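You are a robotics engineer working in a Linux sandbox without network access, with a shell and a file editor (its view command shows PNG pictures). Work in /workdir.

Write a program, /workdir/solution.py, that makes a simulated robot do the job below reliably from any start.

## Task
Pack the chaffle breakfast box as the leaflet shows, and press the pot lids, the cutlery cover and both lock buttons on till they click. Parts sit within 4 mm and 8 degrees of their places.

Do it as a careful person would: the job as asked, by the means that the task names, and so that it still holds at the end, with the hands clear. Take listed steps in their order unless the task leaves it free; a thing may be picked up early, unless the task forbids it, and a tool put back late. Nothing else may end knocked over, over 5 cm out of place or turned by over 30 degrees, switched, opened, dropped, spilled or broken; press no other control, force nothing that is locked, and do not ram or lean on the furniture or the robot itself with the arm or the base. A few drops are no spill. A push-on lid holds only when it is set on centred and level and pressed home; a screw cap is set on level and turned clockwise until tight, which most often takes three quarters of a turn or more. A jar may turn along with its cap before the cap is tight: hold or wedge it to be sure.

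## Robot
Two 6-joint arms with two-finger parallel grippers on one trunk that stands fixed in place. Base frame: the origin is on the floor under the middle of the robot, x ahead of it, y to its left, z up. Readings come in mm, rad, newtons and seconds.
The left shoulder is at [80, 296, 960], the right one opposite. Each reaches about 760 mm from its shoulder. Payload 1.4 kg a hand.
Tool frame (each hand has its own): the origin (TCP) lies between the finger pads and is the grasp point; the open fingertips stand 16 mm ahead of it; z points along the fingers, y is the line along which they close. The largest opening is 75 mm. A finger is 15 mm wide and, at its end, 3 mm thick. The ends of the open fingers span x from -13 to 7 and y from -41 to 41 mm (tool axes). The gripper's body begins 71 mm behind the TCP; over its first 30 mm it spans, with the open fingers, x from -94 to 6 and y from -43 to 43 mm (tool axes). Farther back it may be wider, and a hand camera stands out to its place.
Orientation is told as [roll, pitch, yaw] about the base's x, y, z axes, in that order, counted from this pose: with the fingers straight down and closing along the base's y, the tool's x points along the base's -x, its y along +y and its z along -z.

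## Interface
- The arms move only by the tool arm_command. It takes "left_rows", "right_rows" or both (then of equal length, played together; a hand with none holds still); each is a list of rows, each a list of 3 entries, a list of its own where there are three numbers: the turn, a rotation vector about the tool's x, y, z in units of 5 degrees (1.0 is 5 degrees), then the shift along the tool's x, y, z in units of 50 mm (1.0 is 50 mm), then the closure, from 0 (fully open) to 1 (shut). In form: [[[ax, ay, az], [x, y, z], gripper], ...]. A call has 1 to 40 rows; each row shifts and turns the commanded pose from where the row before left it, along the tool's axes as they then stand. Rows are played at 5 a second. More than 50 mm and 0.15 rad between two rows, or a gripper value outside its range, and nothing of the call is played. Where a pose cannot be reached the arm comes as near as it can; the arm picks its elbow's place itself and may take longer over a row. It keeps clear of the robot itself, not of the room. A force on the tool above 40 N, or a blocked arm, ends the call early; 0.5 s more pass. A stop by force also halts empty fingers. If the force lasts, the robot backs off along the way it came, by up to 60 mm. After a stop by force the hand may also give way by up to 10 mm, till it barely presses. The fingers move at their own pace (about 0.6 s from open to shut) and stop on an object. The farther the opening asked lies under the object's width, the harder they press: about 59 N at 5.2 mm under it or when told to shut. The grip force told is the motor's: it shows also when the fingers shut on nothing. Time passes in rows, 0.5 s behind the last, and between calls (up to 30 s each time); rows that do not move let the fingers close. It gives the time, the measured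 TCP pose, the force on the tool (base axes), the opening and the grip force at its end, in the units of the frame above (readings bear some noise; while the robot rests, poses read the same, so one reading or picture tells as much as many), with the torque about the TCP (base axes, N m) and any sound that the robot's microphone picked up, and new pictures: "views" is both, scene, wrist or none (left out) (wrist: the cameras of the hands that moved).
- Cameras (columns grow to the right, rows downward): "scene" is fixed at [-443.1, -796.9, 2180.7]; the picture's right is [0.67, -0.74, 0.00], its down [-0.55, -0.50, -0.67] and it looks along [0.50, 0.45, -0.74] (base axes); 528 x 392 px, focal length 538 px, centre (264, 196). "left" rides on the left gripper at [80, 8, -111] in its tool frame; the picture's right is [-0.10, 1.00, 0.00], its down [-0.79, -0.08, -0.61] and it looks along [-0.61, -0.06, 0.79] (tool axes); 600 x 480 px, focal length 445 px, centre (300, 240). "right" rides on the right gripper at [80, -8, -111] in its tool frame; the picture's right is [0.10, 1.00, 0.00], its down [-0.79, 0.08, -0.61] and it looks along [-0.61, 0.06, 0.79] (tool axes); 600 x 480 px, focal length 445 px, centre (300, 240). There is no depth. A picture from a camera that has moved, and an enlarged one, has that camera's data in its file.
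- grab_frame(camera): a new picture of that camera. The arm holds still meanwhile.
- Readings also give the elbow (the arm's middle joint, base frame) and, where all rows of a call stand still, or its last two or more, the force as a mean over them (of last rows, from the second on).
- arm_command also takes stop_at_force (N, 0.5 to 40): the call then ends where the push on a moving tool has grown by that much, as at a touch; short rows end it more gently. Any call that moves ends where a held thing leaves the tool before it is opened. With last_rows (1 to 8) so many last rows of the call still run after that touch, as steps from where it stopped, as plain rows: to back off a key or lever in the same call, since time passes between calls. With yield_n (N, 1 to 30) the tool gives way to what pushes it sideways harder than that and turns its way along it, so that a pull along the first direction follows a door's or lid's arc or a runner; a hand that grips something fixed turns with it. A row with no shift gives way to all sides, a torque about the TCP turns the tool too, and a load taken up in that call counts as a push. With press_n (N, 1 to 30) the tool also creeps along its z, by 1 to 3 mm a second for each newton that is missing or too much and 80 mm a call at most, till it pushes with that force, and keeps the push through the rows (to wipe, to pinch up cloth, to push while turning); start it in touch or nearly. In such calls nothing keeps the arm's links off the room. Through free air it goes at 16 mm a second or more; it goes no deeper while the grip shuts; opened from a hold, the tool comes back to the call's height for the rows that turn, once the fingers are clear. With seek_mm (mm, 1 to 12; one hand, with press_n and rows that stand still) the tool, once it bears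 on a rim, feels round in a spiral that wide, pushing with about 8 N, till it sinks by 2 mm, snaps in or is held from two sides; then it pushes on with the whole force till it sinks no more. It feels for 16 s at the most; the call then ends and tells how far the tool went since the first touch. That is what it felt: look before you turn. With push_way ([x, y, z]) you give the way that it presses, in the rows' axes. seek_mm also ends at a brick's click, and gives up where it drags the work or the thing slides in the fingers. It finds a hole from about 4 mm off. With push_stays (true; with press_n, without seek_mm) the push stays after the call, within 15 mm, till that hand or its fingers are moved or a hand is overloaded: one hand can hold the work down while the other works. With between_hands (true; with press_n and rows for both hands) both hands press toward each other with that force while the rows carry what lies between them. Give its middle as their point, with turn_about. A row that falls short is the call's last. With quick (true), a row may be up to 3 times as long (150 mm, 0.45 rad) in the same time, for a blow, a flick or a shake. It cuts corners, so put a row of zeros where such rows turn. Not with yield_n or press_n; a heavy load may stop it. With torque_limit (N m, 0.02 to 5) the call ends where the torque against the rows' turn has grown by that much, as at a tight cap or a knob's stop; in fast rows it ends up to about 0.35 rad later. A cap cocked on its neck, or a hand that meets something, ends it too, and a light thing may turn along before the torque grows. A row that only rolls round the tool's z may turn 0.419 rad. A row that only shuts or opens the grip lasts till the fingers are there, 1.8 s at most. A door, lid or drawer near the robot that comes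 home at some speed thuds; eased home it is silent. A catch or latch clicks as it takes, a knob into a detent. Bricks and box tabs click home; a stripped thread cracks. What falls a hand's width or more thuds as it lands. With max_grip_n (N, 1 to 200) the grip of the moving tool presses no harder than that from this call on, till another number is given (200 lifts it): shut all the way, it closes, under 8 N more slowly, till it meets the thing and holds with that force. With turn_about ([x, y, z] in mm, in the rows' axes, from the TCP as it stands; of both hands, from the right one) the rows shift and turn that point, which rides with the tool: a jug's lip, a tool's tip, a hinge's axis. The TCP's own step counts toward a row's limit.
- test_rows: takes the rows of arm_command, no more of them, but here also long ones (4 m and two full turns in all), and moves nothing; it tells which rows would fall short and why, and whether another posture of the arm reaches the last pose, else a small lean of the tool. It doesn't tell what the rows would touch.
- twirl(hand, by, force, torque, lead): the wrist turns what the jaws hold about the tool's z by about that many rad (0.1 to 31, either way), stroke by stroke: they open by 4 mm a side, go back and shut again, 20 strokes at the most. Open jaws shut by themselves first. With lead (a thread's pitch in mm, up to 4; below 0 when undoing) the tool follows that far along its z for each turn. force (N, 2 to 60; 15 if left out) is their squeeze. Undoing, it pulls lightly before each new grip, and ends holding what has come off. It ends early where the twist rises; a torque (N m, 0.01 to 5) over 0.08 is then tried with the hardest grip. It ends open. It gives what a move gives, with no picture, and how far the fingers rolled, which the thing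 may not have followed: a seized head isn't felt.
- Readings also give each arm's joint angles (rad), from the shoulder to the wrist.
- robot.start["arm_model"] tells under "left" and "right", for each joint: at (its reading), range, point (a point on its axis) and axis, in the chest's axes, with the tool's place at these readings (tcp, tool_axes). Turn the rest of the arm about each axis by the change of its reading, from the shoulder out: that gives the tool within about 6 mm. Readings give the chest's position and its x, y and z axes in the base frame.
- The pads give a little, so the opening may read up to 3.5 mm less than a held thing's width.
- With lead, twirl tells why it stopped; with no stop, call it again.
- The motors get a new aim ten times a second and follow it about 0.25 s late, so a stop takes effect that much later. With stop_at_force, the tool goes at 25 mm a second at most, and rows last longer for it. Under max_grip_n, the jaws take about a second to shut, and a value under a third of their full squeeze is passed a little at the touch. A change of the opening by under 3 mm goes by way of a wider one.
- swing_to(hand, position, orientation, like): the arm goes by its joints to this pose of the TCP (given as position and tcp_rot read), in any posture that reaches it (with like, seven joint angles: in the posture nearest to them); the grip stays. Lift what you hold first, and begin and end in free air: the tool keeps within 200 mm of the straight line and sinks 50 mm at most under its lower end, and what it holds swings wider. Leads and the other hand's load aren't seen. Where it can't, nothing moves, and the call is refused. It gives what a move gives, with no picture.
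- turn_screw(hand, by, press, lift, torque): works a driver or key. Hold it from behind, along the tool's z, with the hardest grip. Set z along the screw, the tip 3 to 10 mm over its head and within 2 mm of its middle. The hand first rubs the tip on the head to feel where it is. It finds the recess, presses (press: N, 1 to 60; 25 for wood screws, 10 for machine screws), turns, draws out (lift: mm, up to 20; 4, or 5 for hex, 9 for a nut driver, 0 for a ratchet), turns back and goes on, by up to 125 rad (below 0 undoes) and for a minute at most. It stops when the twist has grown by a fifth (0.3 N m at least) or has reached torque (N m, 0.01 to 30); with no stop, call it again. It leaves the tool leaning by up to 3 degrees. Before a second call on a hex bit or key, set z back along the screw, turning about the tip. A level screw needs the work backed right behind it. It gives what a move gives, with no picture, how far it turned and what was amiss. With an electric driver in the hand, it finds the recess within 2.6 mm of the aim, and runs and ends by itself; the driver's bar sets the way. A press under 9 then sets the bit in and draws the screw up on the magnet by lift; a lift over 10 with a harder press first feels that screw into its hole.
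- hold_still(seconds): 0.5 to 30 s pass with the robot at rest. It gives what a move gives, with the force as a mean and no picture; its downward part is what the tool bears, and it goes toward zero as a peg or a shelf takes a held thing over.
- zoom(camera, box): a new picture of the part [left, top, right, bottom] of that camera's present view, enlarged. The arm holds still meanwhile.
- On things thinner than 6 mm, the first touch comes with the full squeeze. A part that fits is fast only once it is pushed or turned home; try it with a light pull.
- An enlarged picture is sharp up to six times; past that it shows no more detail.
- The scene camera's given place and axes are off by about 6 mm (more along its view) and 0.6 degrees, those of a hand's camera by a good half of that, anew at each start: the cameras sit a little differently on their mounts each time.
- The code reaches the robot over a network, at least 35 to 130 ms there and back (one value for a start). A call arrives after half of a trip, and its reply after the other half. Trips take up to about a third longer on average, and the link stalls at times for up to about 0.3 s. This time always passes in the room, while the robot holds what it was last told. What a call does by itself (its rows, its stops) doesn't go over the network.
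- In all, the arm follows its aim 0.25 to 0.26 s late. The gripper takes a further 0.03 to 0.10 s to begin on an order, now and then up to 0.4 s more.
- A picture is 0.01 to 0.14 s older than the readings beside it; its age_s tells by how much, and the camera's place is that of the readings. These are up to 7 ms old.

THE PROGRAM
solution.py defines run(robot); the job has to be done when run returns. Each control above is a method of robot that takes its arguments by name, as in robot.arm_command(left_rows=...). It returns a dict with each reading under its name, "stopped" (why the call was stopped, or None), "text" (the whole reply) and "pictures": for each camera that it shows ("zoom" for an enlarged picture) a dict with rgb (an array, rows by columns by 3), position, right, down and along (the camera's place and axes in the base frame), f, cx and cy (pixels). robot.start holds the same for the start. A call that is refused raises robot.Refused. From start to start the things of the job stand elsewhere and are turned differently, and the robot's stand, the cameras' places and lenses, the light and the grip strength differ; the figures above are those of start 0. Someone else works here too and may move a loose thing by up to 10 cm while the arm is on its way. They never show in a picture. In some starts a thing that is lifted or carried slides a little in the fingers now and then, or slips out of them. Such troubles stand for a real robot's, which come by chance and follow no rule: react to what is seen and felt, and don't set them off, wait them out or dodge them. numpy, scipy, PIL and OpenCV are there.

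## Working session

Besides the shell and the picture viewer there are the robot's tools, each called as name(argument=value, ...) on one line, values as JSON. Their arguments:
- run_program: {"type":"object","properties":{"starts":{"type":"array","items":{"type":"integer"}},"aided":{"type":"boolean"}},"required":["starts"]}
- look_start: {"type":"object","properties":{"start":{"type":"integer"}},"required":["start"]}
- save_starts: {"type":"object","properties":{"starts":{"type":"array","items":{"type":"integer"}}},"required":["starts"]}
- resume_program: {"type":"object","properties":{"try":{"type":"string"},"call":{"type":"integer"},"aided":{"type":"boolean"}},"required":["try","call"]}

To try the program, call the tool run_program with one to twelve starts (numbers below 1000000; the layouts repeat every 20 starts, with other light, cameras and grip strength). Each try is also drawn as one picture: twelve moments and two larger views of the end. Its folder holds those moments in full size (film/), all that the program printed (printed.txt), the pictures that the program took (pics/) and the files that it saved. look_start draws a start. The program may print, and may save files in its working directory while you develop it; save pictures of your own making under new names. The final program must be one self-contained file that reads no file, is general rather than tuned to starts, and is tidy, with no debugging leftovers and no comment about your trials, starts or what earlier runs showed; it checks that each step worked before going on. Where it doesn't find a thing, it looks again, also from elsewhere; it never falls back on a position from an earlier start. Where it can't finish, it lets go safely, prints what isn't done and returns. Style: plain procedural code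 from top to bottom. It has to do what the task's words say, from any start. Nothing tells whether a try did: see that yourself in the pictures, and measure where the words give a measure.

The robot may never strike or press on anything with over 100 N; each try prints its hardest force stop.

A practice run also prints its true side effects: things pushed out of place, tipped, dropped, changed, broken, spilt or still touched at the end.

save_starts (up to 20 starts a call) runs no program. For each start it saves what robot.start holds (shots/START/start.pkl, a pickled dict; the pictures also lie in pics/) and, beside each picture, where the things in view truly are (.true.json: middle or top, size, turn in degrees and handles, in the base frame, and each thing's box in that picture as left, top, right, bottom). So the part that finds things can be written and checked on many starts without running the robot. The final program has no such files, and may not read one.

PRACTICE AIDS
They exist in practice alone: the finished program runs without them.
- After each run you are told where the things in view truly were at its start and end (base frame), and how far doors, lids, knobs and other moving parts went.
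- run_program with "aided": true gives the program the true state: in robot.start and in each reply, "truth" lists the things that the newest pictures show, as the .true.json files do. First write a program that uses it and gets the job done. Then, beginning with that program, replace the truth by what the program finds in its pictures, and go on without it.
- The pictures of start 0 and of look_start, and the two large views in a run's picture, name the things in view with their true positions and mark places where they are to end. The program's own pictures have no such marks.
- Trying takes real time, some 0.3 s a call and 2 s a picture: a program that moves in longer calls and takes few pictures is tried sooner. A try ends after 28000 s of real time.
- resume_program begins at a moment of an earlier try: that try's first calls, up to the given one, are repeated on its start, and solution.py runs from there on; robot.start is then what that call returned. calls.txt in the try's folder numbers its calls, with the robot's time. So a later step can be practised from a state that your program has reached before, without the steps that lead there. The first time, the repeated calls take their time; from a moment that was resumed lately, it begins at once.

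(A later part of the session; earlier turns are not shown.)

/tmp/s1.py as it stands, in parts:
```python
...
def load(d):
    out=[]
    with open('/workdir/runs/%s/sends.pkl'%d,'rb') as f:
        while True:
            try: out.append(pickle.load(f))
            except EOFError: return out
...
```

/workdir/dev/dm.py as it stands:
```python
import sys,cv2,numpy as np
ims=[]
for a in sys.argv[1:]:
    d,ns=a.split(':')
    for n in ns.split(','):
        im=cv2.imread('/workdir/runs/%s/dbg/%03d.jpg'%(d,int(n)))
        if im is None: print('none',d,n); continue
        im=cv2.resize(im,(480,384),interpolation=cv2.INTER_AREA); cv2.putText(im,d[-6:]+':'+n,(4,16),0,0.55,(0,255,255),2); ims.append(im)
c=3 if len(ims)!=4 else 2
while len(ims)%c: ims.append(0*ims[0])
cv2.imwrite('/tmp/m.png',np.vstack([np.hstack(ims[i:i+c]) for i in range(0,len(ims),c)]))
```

```bash
cd /workdir; cat src/h_grips.py
```

```text
# ---------------------------------------------------------------- choosing grips

PAD = np.array([(x, 0, z) for z in np.arange(14, -11, -2.5) for x in np.arange(3, max(-13, 0.92 * z - 19), -2.5)])
FACE_CENTRE = np.array([100, 70])


def pinch(width, corners, enough, frame=np.eye(4), merit=0.):
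    """Two opposite faces of a part, across the y of a frame; enough is the area (mm2) that holds well."""
    face = np.zeros(2 * FACE_CENTRE[::-1], np.float32)
    cv2.fillConvexPoly(face, cv2.convexHull(np.round(corners + FACE_CENTRE).astype(np.int32)), 1)
    return dict(width=width, face=cv2.blur(face, (3, 3)), points=cv2.findNonZero(face)[:, 0] - FACE_CENTRE,
                enough=enough, frame=frame, merit=merit)


def area(x0, x1, z0, z1):
    return block(x0, x1, 0, 0, z0, z1)[:, ::2]


def lying_pinch(height, length, thick):
    """Across the height of a plate that has fallen over."""
    return pinch(height, area(-length / 2, length / 2, -thick / 2, thick / 2), 10 * thick, shift(z=height / 2) @ about(0, np.pi / 2), -1.)


PINCHES = {
    'long divider': [pinch(3, area(-77, 77, 2, 53), 200), lying_pinch(54, 150, 6)],
    'short divider': [pinch(3, area(-50, 50, 2, 53), 200), lying_pinch(54, 96, 6)],
    'chaffle': [pinch(12.8, 43 * np.c_[np.cos(np.linspace(0, np.pi)), np.sin(np.linspace(0, np.pi))], 170), lying_pinch(46.4, 12, 9)],
    'ice pack': [pinch(24, area(-41, 41, 5, 48), 140), lying_pinch(53, 80, 13)],
    'sausage': [pinch(19.8, area(-36, 36, 8, 12), 50)],
    'syrup pot': [pinch(38.2, area(-2, 2, 1, 37), 70)], 'cheese pot': [pinch(38.2, area(-2, 2, 1, 37), 70)],
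    'pot lid': [pinch(45.2, area(-2, 2, 1, 9), 32)], 'button': [pinch(20, area(-2, 2, 1, 12), 42)],
    'fork': [pinch(10.8, area(-65, 18, 2, 8), 50)], 'spoon': [pinch(10.8, area(-65, 18, 2, 8), 50)],
    'cover': [pinch(57.2, area(-78, 78, 1, 11), 90)],
    'lid': [pinch(49.6, area(-75, 75, 5, 16), 100)] + [pinch(2.6, area(-40, 40, 5, 16), 100, shift(y=y), -2.) for y in (-23.5, 23.5)],
    'box': [pinch(9.5, area(-4.7, 4.7, 25, 54), 130, shift(y=s * 78.1)) for s in (1, -1)]
    + [pinch(2.5, area(30 * e, 95 * e, 30, 61), 220, shift(y=s * 81.5)) for s in (1, -1) for e in (1, -1)]}
SLANTED = {'long divider': 1., 'short divider': 1., 'chaffle': 1.2, 'ice pack': 1.2, 'sausage': 0.8,
           'lid': 0.3, 'cover': 0.15, 'fork': 0.4, 'spoon': 0.4}
DROPS = {'sausage': (0, 8), 'ice pack': (0, 26), 'fork': (6, 11), 'spoon': (6, 11), 'chaffle': (0, 8)}
RELEASE = {'fork': 3, 'spoon': 3}
LEVEL_MERIT = np.array([-np.inf, 0, 1.4, 2.3, 2.8, 3.])
HOVER = 45.


def shape_grips(name, which, tools):
    """Centres tool poses, in the part's frame, between the faces of their pinches and tells how well they hold.

    A tool may come at a slant; 'grip' is its pose once the part has turned into the fingers.
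    A grip is 'sound' if the part may be lifted with it.
    """
    count = len(tools)
    out = dict(which=which, tool=tools.copy(), grip=tools.copy(), sound=np.zeros(count, bool),
               span=np.zeros(count), width=np.zeros(count), mark=np.zeros(count))
    for k, faces in enumerate(PINCHES[name]):
        these = which == k
        local = inverse(faces['frame']) @ tools[these]
        pads, sign = apply(local, PAD), np.sign(local[:, 1, 1])
        across = local[:, :3, 1] * sign[:, None]
        reaches, areas, middle = [], [], 0
        for s in (1, -1):
            way = (s * faces['width'] / 2 - pads[..., 1]) / across[:, 1:2]
            hits = pads[..., ::2] + way[..., None] * across[:, None, ::2]
            touch = lookup(faces['face'], hits + FACE_CENTRE)
            reaches.append(np.where(touch > 0.3, s * way, -200).max(1, initial=-200))
            areas.append(touch.sum(1) * 6.25)
            middle = middle + (touch * hits[..., 0]).sum(1) / (2 * touch.sum(1) + 1e-6)
        local[:, :3, 3] += across * (reaches[0] - reaches[1])[:, None] / 2
        slant, hold = np.arccos(np.minimum(across[:, 1], 1)), np.minimum(*areas) / faces['enough']
        square = screw(np.c_[0 * across, unit(np.cross(across, [0, 1, 0])) * slant[:, None]]) @ local
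        square[:, :3, 3] = local[:, :3, 3] * [1, 0, 1]
        lever = abs(middle - apply(inverse(faces['frame']), [KINDS[name]['middle']])[0, 0])
        out['tool'][these], out['grip'][these] = faces['frame'] @ local, faces['frame'] @ square
        out['span'][these], out['width'][these] = sum(reaches), faces['width']
        out['sound'][these] = (hold > 0.6) & (slant < (0.08 if 'divider' in name else 0.22))
        out['mark'][these] = np.where((hold > 0.25) & (slant < SLANTED.get(name, 0) + 0.01),
                                      faces['merit'] + 4 * np.minimum(hold, 1) - lever / 30 - 3 * slant, -np.inf)
    return out


def some_of(table, rows):
    return {key: column[rows] for key, column in table.items()}


def together(*tables):
    return {key: np.concatenate([table[key] for table in tables]) for key in tables[0]}


def best_of(table, count=None):
    order = np.argsort(-table['mark'])
    return some_of(table, order[np.isfinite(table['mark'][order])][:count])


def spots_on(name, which):
    """Poses on the upper faces of pinches."""
    spots = np.zeros((len(which), 4, 4))
    for k, faces in enumerate(PINCHES[name]):
        x, z = faces['points'][RANDOM.integers(len(faces['points']), size=(2, (which == k).sum()))].T
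        spots[which == k] = faces['frame'] @ shift(x[:, 0], 0, z.max(1))
    return spots


def pad_spots(count):
    return shift(*-PAD[RANDOM.integers(len(PAD) // 2, size=count)].T)


def square_grips(name, count):
    """Grips that come square to the faces."""
    which = RANDOM.integers(len(PINCHES[name]), size=count)
    turns = about(1, np.pi + RANDOM.uniform(-1.3, 1.3, count) * RANDOM.choice([0.3, 1], count)) @ about(2, RANDOM.choice([0, np.pi], count))
    return shape_grips(name, which, spots_on(name, which) @ turns @ pad_spots(count))


def slanting_grips(hand, part, count=20000):
    """Grips that come from where the arm can reach."""
    name, away, batches = part['kind'], (centre_of(part) - shoulder(hand))[:2], []
    least = np.arcsin(np.clip((norm(away) - 600) / 240, 0, 0.75))
    while len(batches) < 15 and sum(np.isfinite(batch['mark']).sum() for batch in batches) < 1500:
        which = RANDOM.integers(len(PINCHES[name]), size=count)
        yaw, lean, roll = RANDOM.uniform([-1.3, least, -2.1], [1.3, 1.3, 2.1], (count, 3)).T
        yaw = np.arctan2(away[1], away[0]) + yaw * RANDOM.choice([0.4, 1], count)
        tools, spots = about(2, yaw) @ about(1, -lean) @ about(2, roll) @ about(1, np.pi), part['pose'] @ spots_on(name, which)
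        tools[:, :3, 3] = spots[:, :3, 3]
        good = np.flatnonzero(abs((tools[:, :3, 1] * spots[:, :3, 1]).sum(1)) > np.cos(SLANTED[name]))
        tools, which = tools[good] @ pad_spots(len(good)), which[good]
        good = np.flatnonzero(tools[:, 2, 3] + (tools[:, 2, :3] @ np.vstack(BODY + CAMERA).T).min(1) > TABLE + 2)
        good = good[comfort(hand, tools[good]) > 0][:3000]
        batches.append(shape_grips(name, which[good], inverse(part['pose']) @ tools[good]))
    return together(*batches)


def comfort(hand, tools, q=None):
    """How easily the arm takes tool poses: 1 with room to spare, below 0 where it cannot."""
    q = solve_joints(hand, tools) if q is None else q
    reach = 516 * (np.cos(0.09) - np.cos((np.nan_to_num(q[..., 2]) - 0.24) / 2))
    return np.minimum(np.minimum(joint_room(hand, q) / 0.15, reach / 20), 1)


def rate(hand, tools, openings, worth, maps, lift):
    """Marks for tool poses at which to take or leave a part, coming from and going to a height above."""
    shape = tools.shape[:-2]
    tools, openings, worth = tools.reshape(-1, 4, 4), np.broadcast_to(openings, shape).ravel(), np.broadcast_to(worth, shape).ravel()
    marks, worth = np.full(len(tools), -np.inf), worth - np.arccos(np.clip(-tools[:, 2, 2], -1, 1)) ** 2
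    some = np.flatnonzero(np.isfinite(worth) & (tools[:, 2, 2] < -0.25))
    for height in (lift, 0):
        q = solve_joints(hand, shift(z=height) @ tools[some])
        ease = comfort(hand, None, q)
        worth[some] += ease
        some, q = some[ease > 0.1], q[ease > 0.1]
    marks[some] = worth[some] + LEVEL_MERIT[clearance(tools[some], openings[some], maps)] - 0.12 * abs(q - true_joints(hand))[:, 5]
    cramped = np.isfinite(marks[some]) & (norm((tools[some, :3, 3] - shoulder(hand))[:, :2]) < 370)
    marks[some[cramped][body_gap(hand, q[cramped]) < 0]] = -np.inf
    return marks.reshape(shape)


def spin_of(name, numbers):
    """Turns about a part's spin axis, chosen by numbers from 0 to 1."""
    shape = KINDS[name]
    angles = {2: 2 * np.pi * numbers, 0: 0.7 * (2 * numbers - 1) * abs(2 * numbers - 1), None: 0 * numbers}[shape['spin']]
    return shift(*shape['middle']) @ about(shape['spin'] or 0, angles) @ shift(*-shape['middle'])


def taking(part, maps):
    """The task of picking a part up. A way of doing it: the spin of the grip about the part, and the opening."""
    name = part['kind']

    def tools_for(grips, ways):
        return (part['pose'] @ spin_of(name, ways[:, 0]) @ grips['tool'][:, None],
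                np.minimum(grips['span'][:, None] + 7 + 22 * ways[:, 1].clip(0, 1), FULL_OPENING))

    def judge(hand, grips, ways):
        tools, openings = tools_for(grips, ways)
        tipping = abs((part['pose'] @ (grips['tool'] - grips['grip']))[:, 2, 1:2])
        return rate(hand, tools, openings, -(6 if 'divider' in name else 0 if name == 'sausage' else 3) * tipping - openings / 60, maps, HOVER)
    return dict(key='take', judge=judge, tools=tools_for, size=2, count=4 if KINDS[name]['spin'] is None else 40)


def seating(part, seat, maps):
    """The task of setting a part into its seat. A way of doing it: its spin, its end for end, the height to let go from."""
    name, lift = part['kind'], max(25., TABLE + RIM + 14 - seat[2, 3])

    def drop_for(ways):
        return np.interp(ways[:, 2], (0.23, 1), DROPS.get(name, (0, 0)))

    def poses_for(ways):
        return seat @ about(2, np.pi * (ways[:, 1] > 0.5) * KINDS[name]['flip']) @ spin_of(name, ways[:, 0])

    def judge(hand, grips, ways):
        tools = shift(z=drop_for(ways)) @ poses_for(ways) @ grips['grip'][:, None]
        worth = -0.15 * drop_for(ways) - 3 * (ways[:, 1] > 0.5) * (name == 'lid')
        return rate(hand, tools, grips['width'][:, None] + (0 if name in RELEASE else 4), worth, maps, lift)
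    return dict(key='leave', judge=judge, drop=drop_for, poses=poses_for, size=3, lift=lift,
                count=40 if KINDS[name]['spin'] is not None else 12 if name in DROPS else 4)


def parking(part, maps, hands, reserved=()):
    """The task of standing a part on a free spot within reach of one of the hands. A way of doing it: turn and place."""
    shape, here = KINDS[part['kind']], centre_of(part)[:2]
    taken = np.where(WORLD['table'], maps[0], 2 * TABLE)
    stamp(taken, reserved)
    room = cv2.distanceTransform((taken < TABLE + 2).astype(np.uint8), cv2.DIST_L2, 3)
    spots = np.argwhere(room[::5, ::5] > 16 + shape['size'][1] / 2) * 5 + ORIGIN
    spots = spots[np.argsort(np.min([np.maximum(norm(spots - shoulder(h)[:2]), 480) for h in hands], 0) + norm(spots - here) / 5)[:2500]]

    def poses_for(ways):
        x, y = spots[(ways[:, 1] % 1 * len(spots)).astype(int)].T
        return shift(x, y, TABLE) @ about(2, 2 * np.pi * ways[:, 0])

    def judge(hand, grips, ways):
        poses = poses_for(ways)
        free = room[cells(apply(poses, shape['cloud']))].min(1)
        far = np.min([norm(poses[:, :2, 3] - shoulder(h)[:2]) for h in hands], 0)
        worth = np.where(free > 14, np.minimum(free, 35) / 12 - 3, -np.inf) - np.maximum(far - 480, 0) / 30 - norm(poses[:, :2, 3] - here) / 400
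        return rate(hand, poses @ grips['grip'][:, None], grips['width'][:, None] + 10, worth, maps, HOVER)
    return dict(key='leave', judge=judge, drop=lambda ways: 0 * ways[:, 0], poses=poses_for, size=2, lift=HOVER, count=240)


def with_task(hand, grips, task, known=None, more=1):
    """The grips that serve for a task as well, each with its best way of doing it; known ways are varied."""
    count = task['count'] * more
    ways = (RANDOM.permuted(np.indices((count, task['size']))[0], axis=0) + RANDOM.random((count, task['size']))) / count
    if known is not None:
        varied = known[RANDOM.integers(len(known), size=count // 3)]
        ways = np.vstack([known[:2], varied + RANDOM.normal(size=varied.shape) * RANDOM.choice([0.015, 0.1], varied.shape), ways[:count // 4 + 1]])
    marks = task['judge'](hand, grips, ways)
    return best_of({**grips, 'mark': grips['mark'] + marks.max(1), task['key']: ways[marks.argmax(1)]})


def improved(hand, name, grips, tasks, rounds=3):
    """Of the grips and of variations of the best, those that serve for all the tasks, the best first."""
    grips = best_of(grips)
    for task in tasks:
        grips = with_task(hand, grips, task)
    for turn in range(rounds if len(grips['mark']) else 0):
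        parents = some_of(grips, (RANDOM.random(200) ** 2 * min(len(grips['mark']), 16)).astype(int))
        slanting = abs(parents['tool'] - parents['grip']).max((1, 2)) > 0.005
        moves = RANDOM.normal(size=(200, 6)) * [5, 0, 3, 0.1, 0.16, 0.1] * RANDOM.choice([0.25, 1], (200, 1)) * 0.8 ** turn
        moves[~slanting, 3::2] = 0
        children = shape_grips(name, parents['which'], parents['tool'] @ screw(moves))
        children = best_of(some_of(children, children['sound'] >= parents['sound']))
        for task in tasks:
            children = with_task(hand, children, task, grips[task['key']][:8])
        grips = best_of(together(grips, children))
    return grips


def top_mark(grips):
    return grips['mark'].max(initial=-np.inf)


def sound_first(grips):
    return some_of(grips, grips['sound']) if grips['sound'].any() else grips


def picks(hand, part, maps):
    """The ways for a hand to get hold of a part, the best first; only the sound ones if there are any."""
    name, task = part['kind'], taking(part, maps)
    grips = sound_first(improved(hand, name, square_grips(name, 300 if KINDS[name]['spin'] is not None else 1500), [task]))
    if name in SLANTED and not (top_mark(grips) > 7 and grips['sound'][0]):
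        grips = best_of(together(grips, improved(hand, name, slanting_grips(hand, part), [task], rounds=8)))
    return sound_first(grips)


def leavings(hand, name, task):
    """The grips with which a hand can set a part down, the best first."""
    return sound_first(improved(hand, name, square_grips(name, 20000 // max(task['count'], 25)), [task], rounds=2))


# ---------------------------------------------------------------- passing a part from hand to hand

HAND_BALLS = np.array([(x, s * y, z, r, s) for s in (1, -1) for x, y, z, r in
                       ((-2, 1, 10, 7), (-7, 2, -1, 11), (-13, 4, -17, 18), (-12, 8, -42, 19), (-40, 8, -48, 22))]
                      + [(x, y, -82, 42, 0) for x in (-22, -66) for y in (-31, 31)]
                      + [(-44, 0, -130, 36, 0), (-44, 0, -175, 40, 0), (86, 0, -120, 27, 0), (35, 0, -120, 22, 0)], float)


def hand_balls(tools, openings):
    return apply(tools, HAND_BALLS[:, :3] + np.multiply.outer(openings, HAND_BALLS[:, 4:] * [0, 0.5, 0]))


def backing(name, grip):
    """How far back along its fingers a hand must go from a grip for them to be clear of the part."""
    return FINGERTIP + 6 - apply(inverse(grip), KINDS[name]['hull'])[:, 2].min()


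def varied(grips, count):
    """The best grips, leaving out those that are much like a better one."""
    for step in (5, 7, 10, 14, 20):
        keys = np.c_[grips['which'], grips['grip'][:, :3, 3] / step, grips['grip'][:, :3, 2] * 28 / step, grips['grip'][:, :3, 1]].round()
        rows = np.sort(np.unique(keys, axis=0, return_index=True)[1])
        if len(rows) < 1.5 * count:
            break
    return some_of(grips, rows[:count])


def plan_handover(hand, name, given, taken, maps):
    """The best pair of grips for giving and for taking a part, with the part's pose in the air; None if there is none."""
    given, other, shape = varied(given, 50), OTHER[hand], KINDS[name]
    taken = varied(taken, 4000 // (len(given['mark']) + 4))
    turns = shape['alike'][::9 if shape['spin'] is not None else 1]
    taken = together(*[{**taken, 'grip': turn @ taken['grip']} for turn in turns])
    radii, giver, gaps = HAND_BALLS[:, 3], hand_balls(given['grip'], given['width']).astype(np.float32), np.inf
    for back in (0, 25):
        taker = hand_balls(taken['grip'] @ shift(z=-back), taken['width'] + 18).astype(np.float32)
        gaps = np.minimum(gaps, [(norm(taker[:, :, None] - balls) - radii[:, None] - radii).min((1, 2)) for balls in giver])
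        body = (norm(taker[:, 10:, None] - shape['cloud']) - radii[10:, None]).min((1, 2))
        gaps = np.where(body > 0, gaps, -1)
    marks = np.where(gaps > 3, given['mark'][:, None] + taken['mark'] + np.minimum(gaps, 12) / 6, -np.inf)
    for _ in range(12):
        i, j = np.unravel_index(marks.argmax(), marks.shape)
        if not np.isfinite(marks[i, j]):
            break
        poses = shift(*RANDOM.uniform([300, -160, TABLE + 110], [480, 160, TABLE + 240], (12000, 3)).T)
        poses[:, :3, :3] = Rotation.from_quat(RANDOM.normal(size=(len(poses), 4))).as_matrix()
        ease = np.ones(len(poses))
        for h, tool, spare in ((hand, given['grip'][i], 5), (other, taken['grip'][j], 30)):
            for back in (0, backing(name, tool) + spare):
                ease = np.minimum(ease, comfort(h, poses @ tool @ shift(z=-back)))
                poses, ease = poses[ease > 0.5], ease[ease > 0.5]
        q, other_q = solve_joints(hand, poses @ given['grip'][i]), solve_joints(other, poses @ taken['grip'][j])
        a, b = balls(hand, q), balls(other, other_q)
        apart = norm(a[:, :, None] - b[:, None]) - ARM_BALLS[:, 4:] - ARM_BALLS[:, 4]
        room = np.min([apart[:, :10].min((1, 2)), apart[:, :, :10].min((1, 2)), body_gap(hand, q) + 10, body_gap(other, other_q) + 10,
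                       arm_gap(other, other_q, home(hand)) - 30, headroom(hand, q, maps), headroom(other, other_q, maps), above(poses, shape['cloud'], maps[-1])], 0)
        if (room > 20).any():
            worth = np.where(room > 20, ease + np.minimum(room, 50) / 50 - (poses[:, 2, 3] - TABLE) / 150, -np.inf)
            return dict(given=some_of(given, [i]), taken=some_of(taken, [j]), pose=poses[worth.argmax()], mark=marks[i, j])
        marks -= 0.3 * np.outer(given['grip'][:, :3, 2] @ given['grip'][i, :3, 2] > 0.95, taken['grip'][:, :3, 2] @ taken['grip'][j, :3, 2] > 0.95)
        marks[i, j] = -np.inf
    return None
```

```bash
cd /workdir; cat src/b_models.py; python3 dev/dm.py 022_start27:81,82 022_start31:79,80 022_start23:124,125; python3 -c "
import json,glob
for f in glob.glob('shots/3/pics/*scene*.true.json')[:1]:
    d=json.load(open(f)); print([ (t['name'],t.get('size')) for t in (d if isinstance(d,list) else d['things'])])"
```

```text
# ---------------------------------------------------------------- what the parts look like

# Hue (degrees) and strength are measured from the table's own colour; brightness is on a log scale.
COLOURS = {      # hue from, to; strength from, to; brightness from
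    'table': (-360, 720, -1, 0.085, 3.9), 'white': (25, 85, 0.115, 0.38, 4.3), 'green': (92, 130, 0.4, 9, 0),
    'teal': (155, 185, 0.3, 9, 0), 'blue': (192, 230, 0.22, 9, 0), 'pale blue': (175, 240, 0.085, 0.33, 4.3),
    'yellow': (67, 90, 0.7, 9, 0), 'orange': (39, 66, 0.82, 9, 0), 'golden': (46, 69, 0.66, 1.3, 0),
    'brown': (21, 42, 0.42, 0.98, 0), 'red': (-8, 20, 0.55, 9, 0), 'wood': (40, 78, 0.3, 0.8, 0),
    'warm': (5, 75, 0.25, 9, 0), 'greenish': (85, 150, 0.12, 9, 0), 'pale': (-360, 720, 0.07, 0.36, 3.8)}


def kind(colour, pieces, lines=(), spin=None, flip=True, lying=(), **more):
    """A part of convex pieces that stands on its origin; lines are further edges to be seen on it.

    It looks alike when turned about its spin axis, and with flip when turned end for end.
    It can also lie rolled over by the angles in lying.
    """
    hull = np.vstack(pieces)
    size, middle = np.ptp(hull, axis=0), (hull.min(0) + hull.max(0)) / 2
    alike = about(2, np.array([0, np.pi] if flip and spin != 2 else [0.]))
    if spin is not None:
        alike = (alike[:, None] @ shift(*middle) @ about(spin, np.arange(0, 360, 5) * DEG) @ shift(*-middle)).reshape(-1, 4, 4)
    rests = about(0, np.array([0., *lying]) * DEG) @ shift(*-middle)
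    rests[:, 2, 3] -= apply(rests, hull)[..., 2].min(1)
    few = hull[np.unique((hull @ (directions(-3, -1, 0, 1, 3) / size).T).argmax(0))]
    cloud = np.vstack([few] + [(few + np.roll(few, k, 0)) / 2 for k in (1, 3)])
    return {'colour': colour, 'sign': (colour, 0.5), 'solids': [solid(corners, -0.3) for corners in pieces], 'hull': few, 'cloud': cloud,
            'outlines': [(corners, colour) for corners in pieces] + [(corners, None) for corners in lines],
            'size': size, 'middle': middle, 'spin': spin, 'flip': flip and spin != 2, 'alike': alike, 'rests': rests, **more}


def tub(a, b, r, heights):
    return np.vstack([disc(r, heights, n=12) + [x, y, 0] for x in (a - r, r - a) for y in (b - r, r - b)])


def slot(x, y, length, gap, thick, top, foot=3.):
    """Two ribs with chamfered tops, running along x."""
    section = [(0, foot), (thick, foot), (thick, top), (thick - 0.4, top), (0, top - 3.7)]
    return [np.array([(x + e * length / 2, y + s * (gap / 2 + v), z) for e in (1, -1) for v, z in section]) for s in (1, -1)]


def turned(profile, n=32):
    """A round body from pairs of radius and height."""
    return np.vstack([disc(r, (z,), n=n) for r, z in profile])


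FLOOR, RIM = 3., 61.2
CHAFFLE_ROWS, SAUSAGE_ROWS, DIVIDER_ROWS = (26, -2, -30, -58), (-27.7, -62), (48, -5)
RINGS, RING_ROW, PINS = (29.7, 81.7), 38.3, (-123.3, 123.3)


def box_kind():
    a, b, wall = 111., 82.8, 2.5
    ribs = [rib for y in CHAFFLE_ROWS for rib in slot(-55.2, y, 50.2, 15.5, 2.4, 18)]
    ribs += [rib for y in SAUSAGE_ROWS for rib in slot(55.2, y, 40, 22.5, 2.4, 11.9)]
    for s, y in zip((-1, 1), DIVIDER_ROWS):
        ribs += slot(s * 17, y, 18, 4.3, 2.6, 17.4) + slot(s * (a - wall - 3.1), y, 6.2, 4.3, 2.6, 54.8)
        ribs += [rib[:, [1, 0, 2]] for rib in slot(s * (b - wall - 3.1), 0, 6.2, 4.3, 2.6, 54.8)]
    tabs = [rounded(block(s * (a - 1), s * 133, -12.4, 12.4, 54.4, 59.8), 1.2) for s in (1, -1)]
    pins = [turned([(3, RIM), (3, 73.7), (1.4, 76.6)], 12) + [x, 0, 0] for x in PINS]
    rings = [disc(23.3, (FLOOR, 10.1), x, RING_ROW) for x in RINGS]
    walls = [block(-a + 2, a - 2, s * (b - wall), s * (b - 0.2), 0.5, RIM - 0.3) for s in (1, -1)]
    walls += [block(s * (a - wall), s * (a - 0.2), -b + 2, b - 2, 0.5, RIM - 0.3) for s in (1, -1)]
    profile = ((1.9, 0), (0.6, 0.6), (0, 1.9), (0, RIM - 1.3), (0.4, RIM - 0.4), (1.3, RIM))
    outlines = [(np.vstack([tub(a - k, b - k, 5.5 - k, (z,)) for k, z in profile]), 'white'), (tub(a - 2.15, b - 2.15, 4, (RIM - 0.4,)), None)]
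    outlines += list(zip(rings + tabs, ('orange', 'pale blue', 'white', 'white'))) + [(c, None) for c in pins + ribs]
    return kind('white', walls + ribs + tabs + pins + [block(-a + 2, a - 2, -b + 2, b - 2, 0.5, FLOOR - 0.5)],
                outlines=outlines, hull=block(-a, a, -b, b, 0, RIM))


def divider(length):
    return np.vstack([block(-length / 2, length / 2, -1.5, 1.5, 3, 54), block(3 - length / 2, length / 2 - 3, -1.5, 1.5, 0, 0)])


def chaffle_kind():
    a = np.linspace(0, np.pi, 17)
    body = np.vstack([np.c_[r * np.cos(a), np.full(17, y), r * np.sin(a)] for r, y in ((44.1, -6.4), (46.4, -2.8), (46.4, 2.8), (44.1, 6.4))])
    return kind('golden', [body], lying=[90], outlines=[(body, 'warm')])


def sausage_kind():
    profile = [(r, s * x) for s in (1, -1) for r, x in ((9.9, 37.5), (7.5, 44), (2.9, 46.3))]
    return kind('brown', [turned(profile, 16)[:, ::-1] + [0, 0, 9.7]], spin=0)


def lid_kind():
    tabs = [block(s * 110.3, s * 134, -13.6, 13.6, 0, 4.9) for s in (1, -1)]
    plate, tray = block(-110.8, 110.8, -82.7, 82.7, 0, 4.2), block(-77.7, 77.7, -24.8, 24.8, 4.2, 16.7)
    walls = [block(-77.7, 77.7, y - 1.3, y + 1.3, 4.2, 16.7) for y in (-23.5, 0, 23.5)]
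    walls += [block(s * 75.1, s * 77.7, -24.8, 24.8, 4.2, 16.7) for s in (1, -1)]
    lines = [tray, tray[1::2]] + [disc(4.1, (4.9,), x) for x in PINS] + [panel(-75.1, 75.1, s * 1.3, s * 22.2, 16.7) for s in (1, -1)]
    return kind('teal', [plate] + tabs + walls, outlines=[(c, 'teal') for c in [plate] + tabs] + [(c, None) for c in lines], hull=plate)


def cutlery_kind(colour, head):
    pieces = [rounded(block(-69.5, 19.5, -3.9, 3.9, 1.5, 7.5), 1.5), block(20, 37, -3.2, 3.2, 0.3, 4), head]
    return kind(colour, pieces, flip=False, hull=block(-71, 71, -5.4, 5.4, 0, 8))


def rack_kind():
    ribs = [rib for y in (-48, -16, 16, 48) for rib in slot(0, y, 60, 16, 2.5, 22, 6)]
    base = block(-50.5, 50.5, -63, 63, 0, 6)
    return kind('white', [base] + ribs, outlines=[(base, 'white')] + [(rib, None) for rib in ribs], sign=('white', 0.25))


BEARERS = ('rack', 'board', 'stand', 'lid', 'cover')
STAND = [block(-60, 60, -48, 48, 0, 8)] + [rib for y in (-32, 0, 32) for rib in slot(0, y, 83, 4, 4, 24, 8)]
IN_STAND = [('long divider', shift(0, 32, 8)), ('short divider', shift(0, 0, 8)), ('short divider', shift(0, -32, 8))]
KINDS = {
    'box': box_kind(), 'rack': rack_kind(), 'stand': kind('wood', STAND, outlines=[(STAND[0], 'wood')]),
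    'board': kind('wood', [block(-57, 57, -44, 44, 0, 9)]),
    'long divider': kind('green', [divider(157)], lying=[90], outlines=[(divider(157), 'greenish')]),
    'short divider': kind('green', [divider(103)], lying=[90], outlines=[(divider(103), 'greenish')]),
    'dividers': kind('green', [divider(length) + [0, y, 8] for length, y in ((157, 32), (103, 0), (103, -32))], flip=False),
    'sausage': sausage_kind(), 'chaffle': chaffle_kind(), 'lid': lid_kind(),
    'ice pack': kind('blue', [rounded(block(-41.7, 41.7, -7.6, 7.6, 4.3, 48.7), 4.3)], lying=[90]),
    'syrup pot': kind('warm', [disc(19.1, (0, 37.6))], [disc(17.7, (37.6,))], spin=2, full=True),
    'cheese pot': kind('pale', [disc(19.1, (0, 37.6))], [disc(17.7, (37.6,))], spin=2, full=True, sign=('white', 0.85)),
    'pot lid': kind('green', [turned([(22.6, 0), (22.6, 9), (22, 10.7)])], spin=2),
    'button': kind('red', [turned([(10, 0), (10, 12.4), (9.55, 14.3)], 24)], spin=2),
    'fork': cutlery_kind('yellow', block(35.3, 71, -9, 9, 0.5, 3.5)),
    'spoon': cutlery_kind('orange', disc(1, (1.5, 4.5)) * [18, 9, 1] + [53, 0, 0]),
    'cover': kind('white', [block(-81.8, 81.8, -28.6, 28.6, 0, 11.6)])}
KINDS['dividers']['rests'] = np.eye(4)[None]

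[('breakfast box', [268.0, 166.0, 77.0]), ('long divider', [157.0, 3.0, 54.0]), ('short divider', [103.0, 3.0, 54.0]), ('short divider', [103.0, 3.0, 54.0]), ('ice pack', [92.0, 24.0, 53.0]), ('chaffle half', [93.0, 13.0, 46.0]), ('chaffle half', [93.0, 13.0, 46.0]), ('chaffle half', [93.0, 13.0, 46.0]), ('chaffle half', [93.0, 13.0, 46.0]), ('sausage link', [92.0, 20.0, 19.0]), ('sausage link', [92.0, 20.0, 19.0]), ('syrup pot', [38.0, 38.0, 38.0]), ('cream cheese pot', [38.0, 38.0, 38.0]), ('breakfast box lid', [268.0, 166.0, 17.0]), ('travel fork', [142.0, 18.0, 9.0]), ('travel spoon', [142.0, 18.0, 9.0])]
```

View /tmp/m.png

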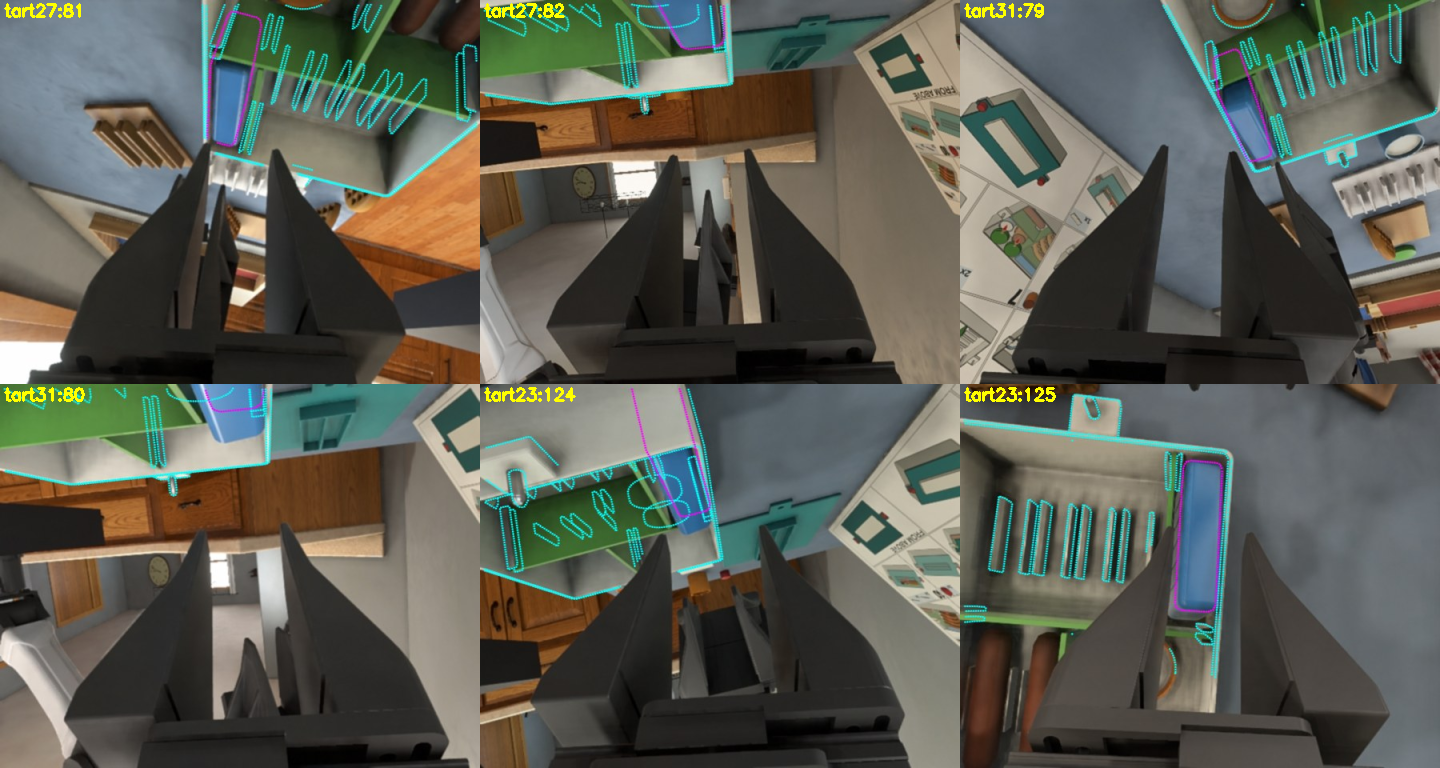

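```bash
cd /workdir; ls runs/022_start23 runs/022_start23/film | head -40; cat src/e_vision.py | sed -n 1,346p | grep -n "^def " ; grep -n "def restore" -A3 dev/drv.py; ls ck | grep "^23_\|^31_\|^27_" | tr '\n' ' '
```

```text
runs/022_start23:
calls.txt
dbg
film
film.png
log.txt
pics
printed.txt
sends.pkl
solution.py
views.pkl

runs/022_start23/film:
00_0s.png
01_56s.png
02_94s.png
03_162s.png
04_256s.png
05_406s.png
06_565s.png
07_777s.png
08_955s.png
09_1178s.png
10_1375s.png
11_1612s.png
4:def colour_tables():
20:def make_view(hand, picture):
41:def spread_at(pose, mm, degrees):
46:def pose_view(view):
59:def take(hand):
63:def colour_map(view, colour):
67:def lookup(image, u):
73:def pixels(view, points):
78:def paint(view, solids):
92:def solids_of(parts):
96:def outline(view, pose, shape, blockers, spacing=5):
125:def linearised(view, pose, points):
133:def edges(view, u, points, reach):
157:def track(shape, pose, views, prior, reaches=(8, 5, 3, 2, 2), blockers=(), centre=None):
196:def overlap(view, maps, shape, poses):
218:def hunting_maps(view, shape, blockers=()):
223:def hunt(shape, poses, views, maps, spread, rounds=6, keep=12):
236:def on_plane(view, u, z):
264:def camera_model(hand, q, slack):
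272:def calibrate(rounds=3):
304:def note_sightings(view, fits):
313:def alone(view):
318:def search_box(view, near=None, blockers=()):
90:def restore(name):
91-    a,w,p,s,sp,c=pickle.loads(zlib.decompress(open(name,'rb').read())); ARMS.clear(); ARMS.update(a); WORLD.update(w); PARTS[:]=p; SIGHTINGS[:]=s; SPOTS[:]=sp; CALLS[0]=c
92-def setup(robot):
93-    hooks(); robot=Counting(robot); t=robot.start['t']
23_1006.7.ck 23_1048.6.ck 23_1091.9.ck 23_1133.6.ck 23_1172.6.ck 23_1205.2.ck 23_129.0.ck 23_407.1.ck 23_495.6.ck 23_582.4.ck 23_643.7.ck 23_690.1.ck 23_878.9.ck 23_921.5.ck 23_963.6.ck 27_1012.1.ck 27_1048.7.ck 27_1082.0.ck 27_124.1.ck 27_270.2.ck 27_303.1.ck 27_338.2.ck 27_372.9.ck 27_434.4.ck 27_573.3.ck 27_609.9.ck 27_643.8.ck 27_680.5.ck 27_715.7.ck 27_760.8.ck 27_798.9.ck 27_823.3.ck 27_865.2.ck 27_907.0.ck 27_944.5.ck 27_975.1.ck 31_121.9.ck 31_241.8.ck 31_282.0.ck 31_322.2.ck 31_382.4.ck 31_423.9.ck 31_555.4.ck 31_600.9.ck 31_641.4.ck 31_684.6.ck 31_727.6.ck 31_764.5.ck 31_801.8.ck 31_845.3.ck 31_886.1.ck 
```

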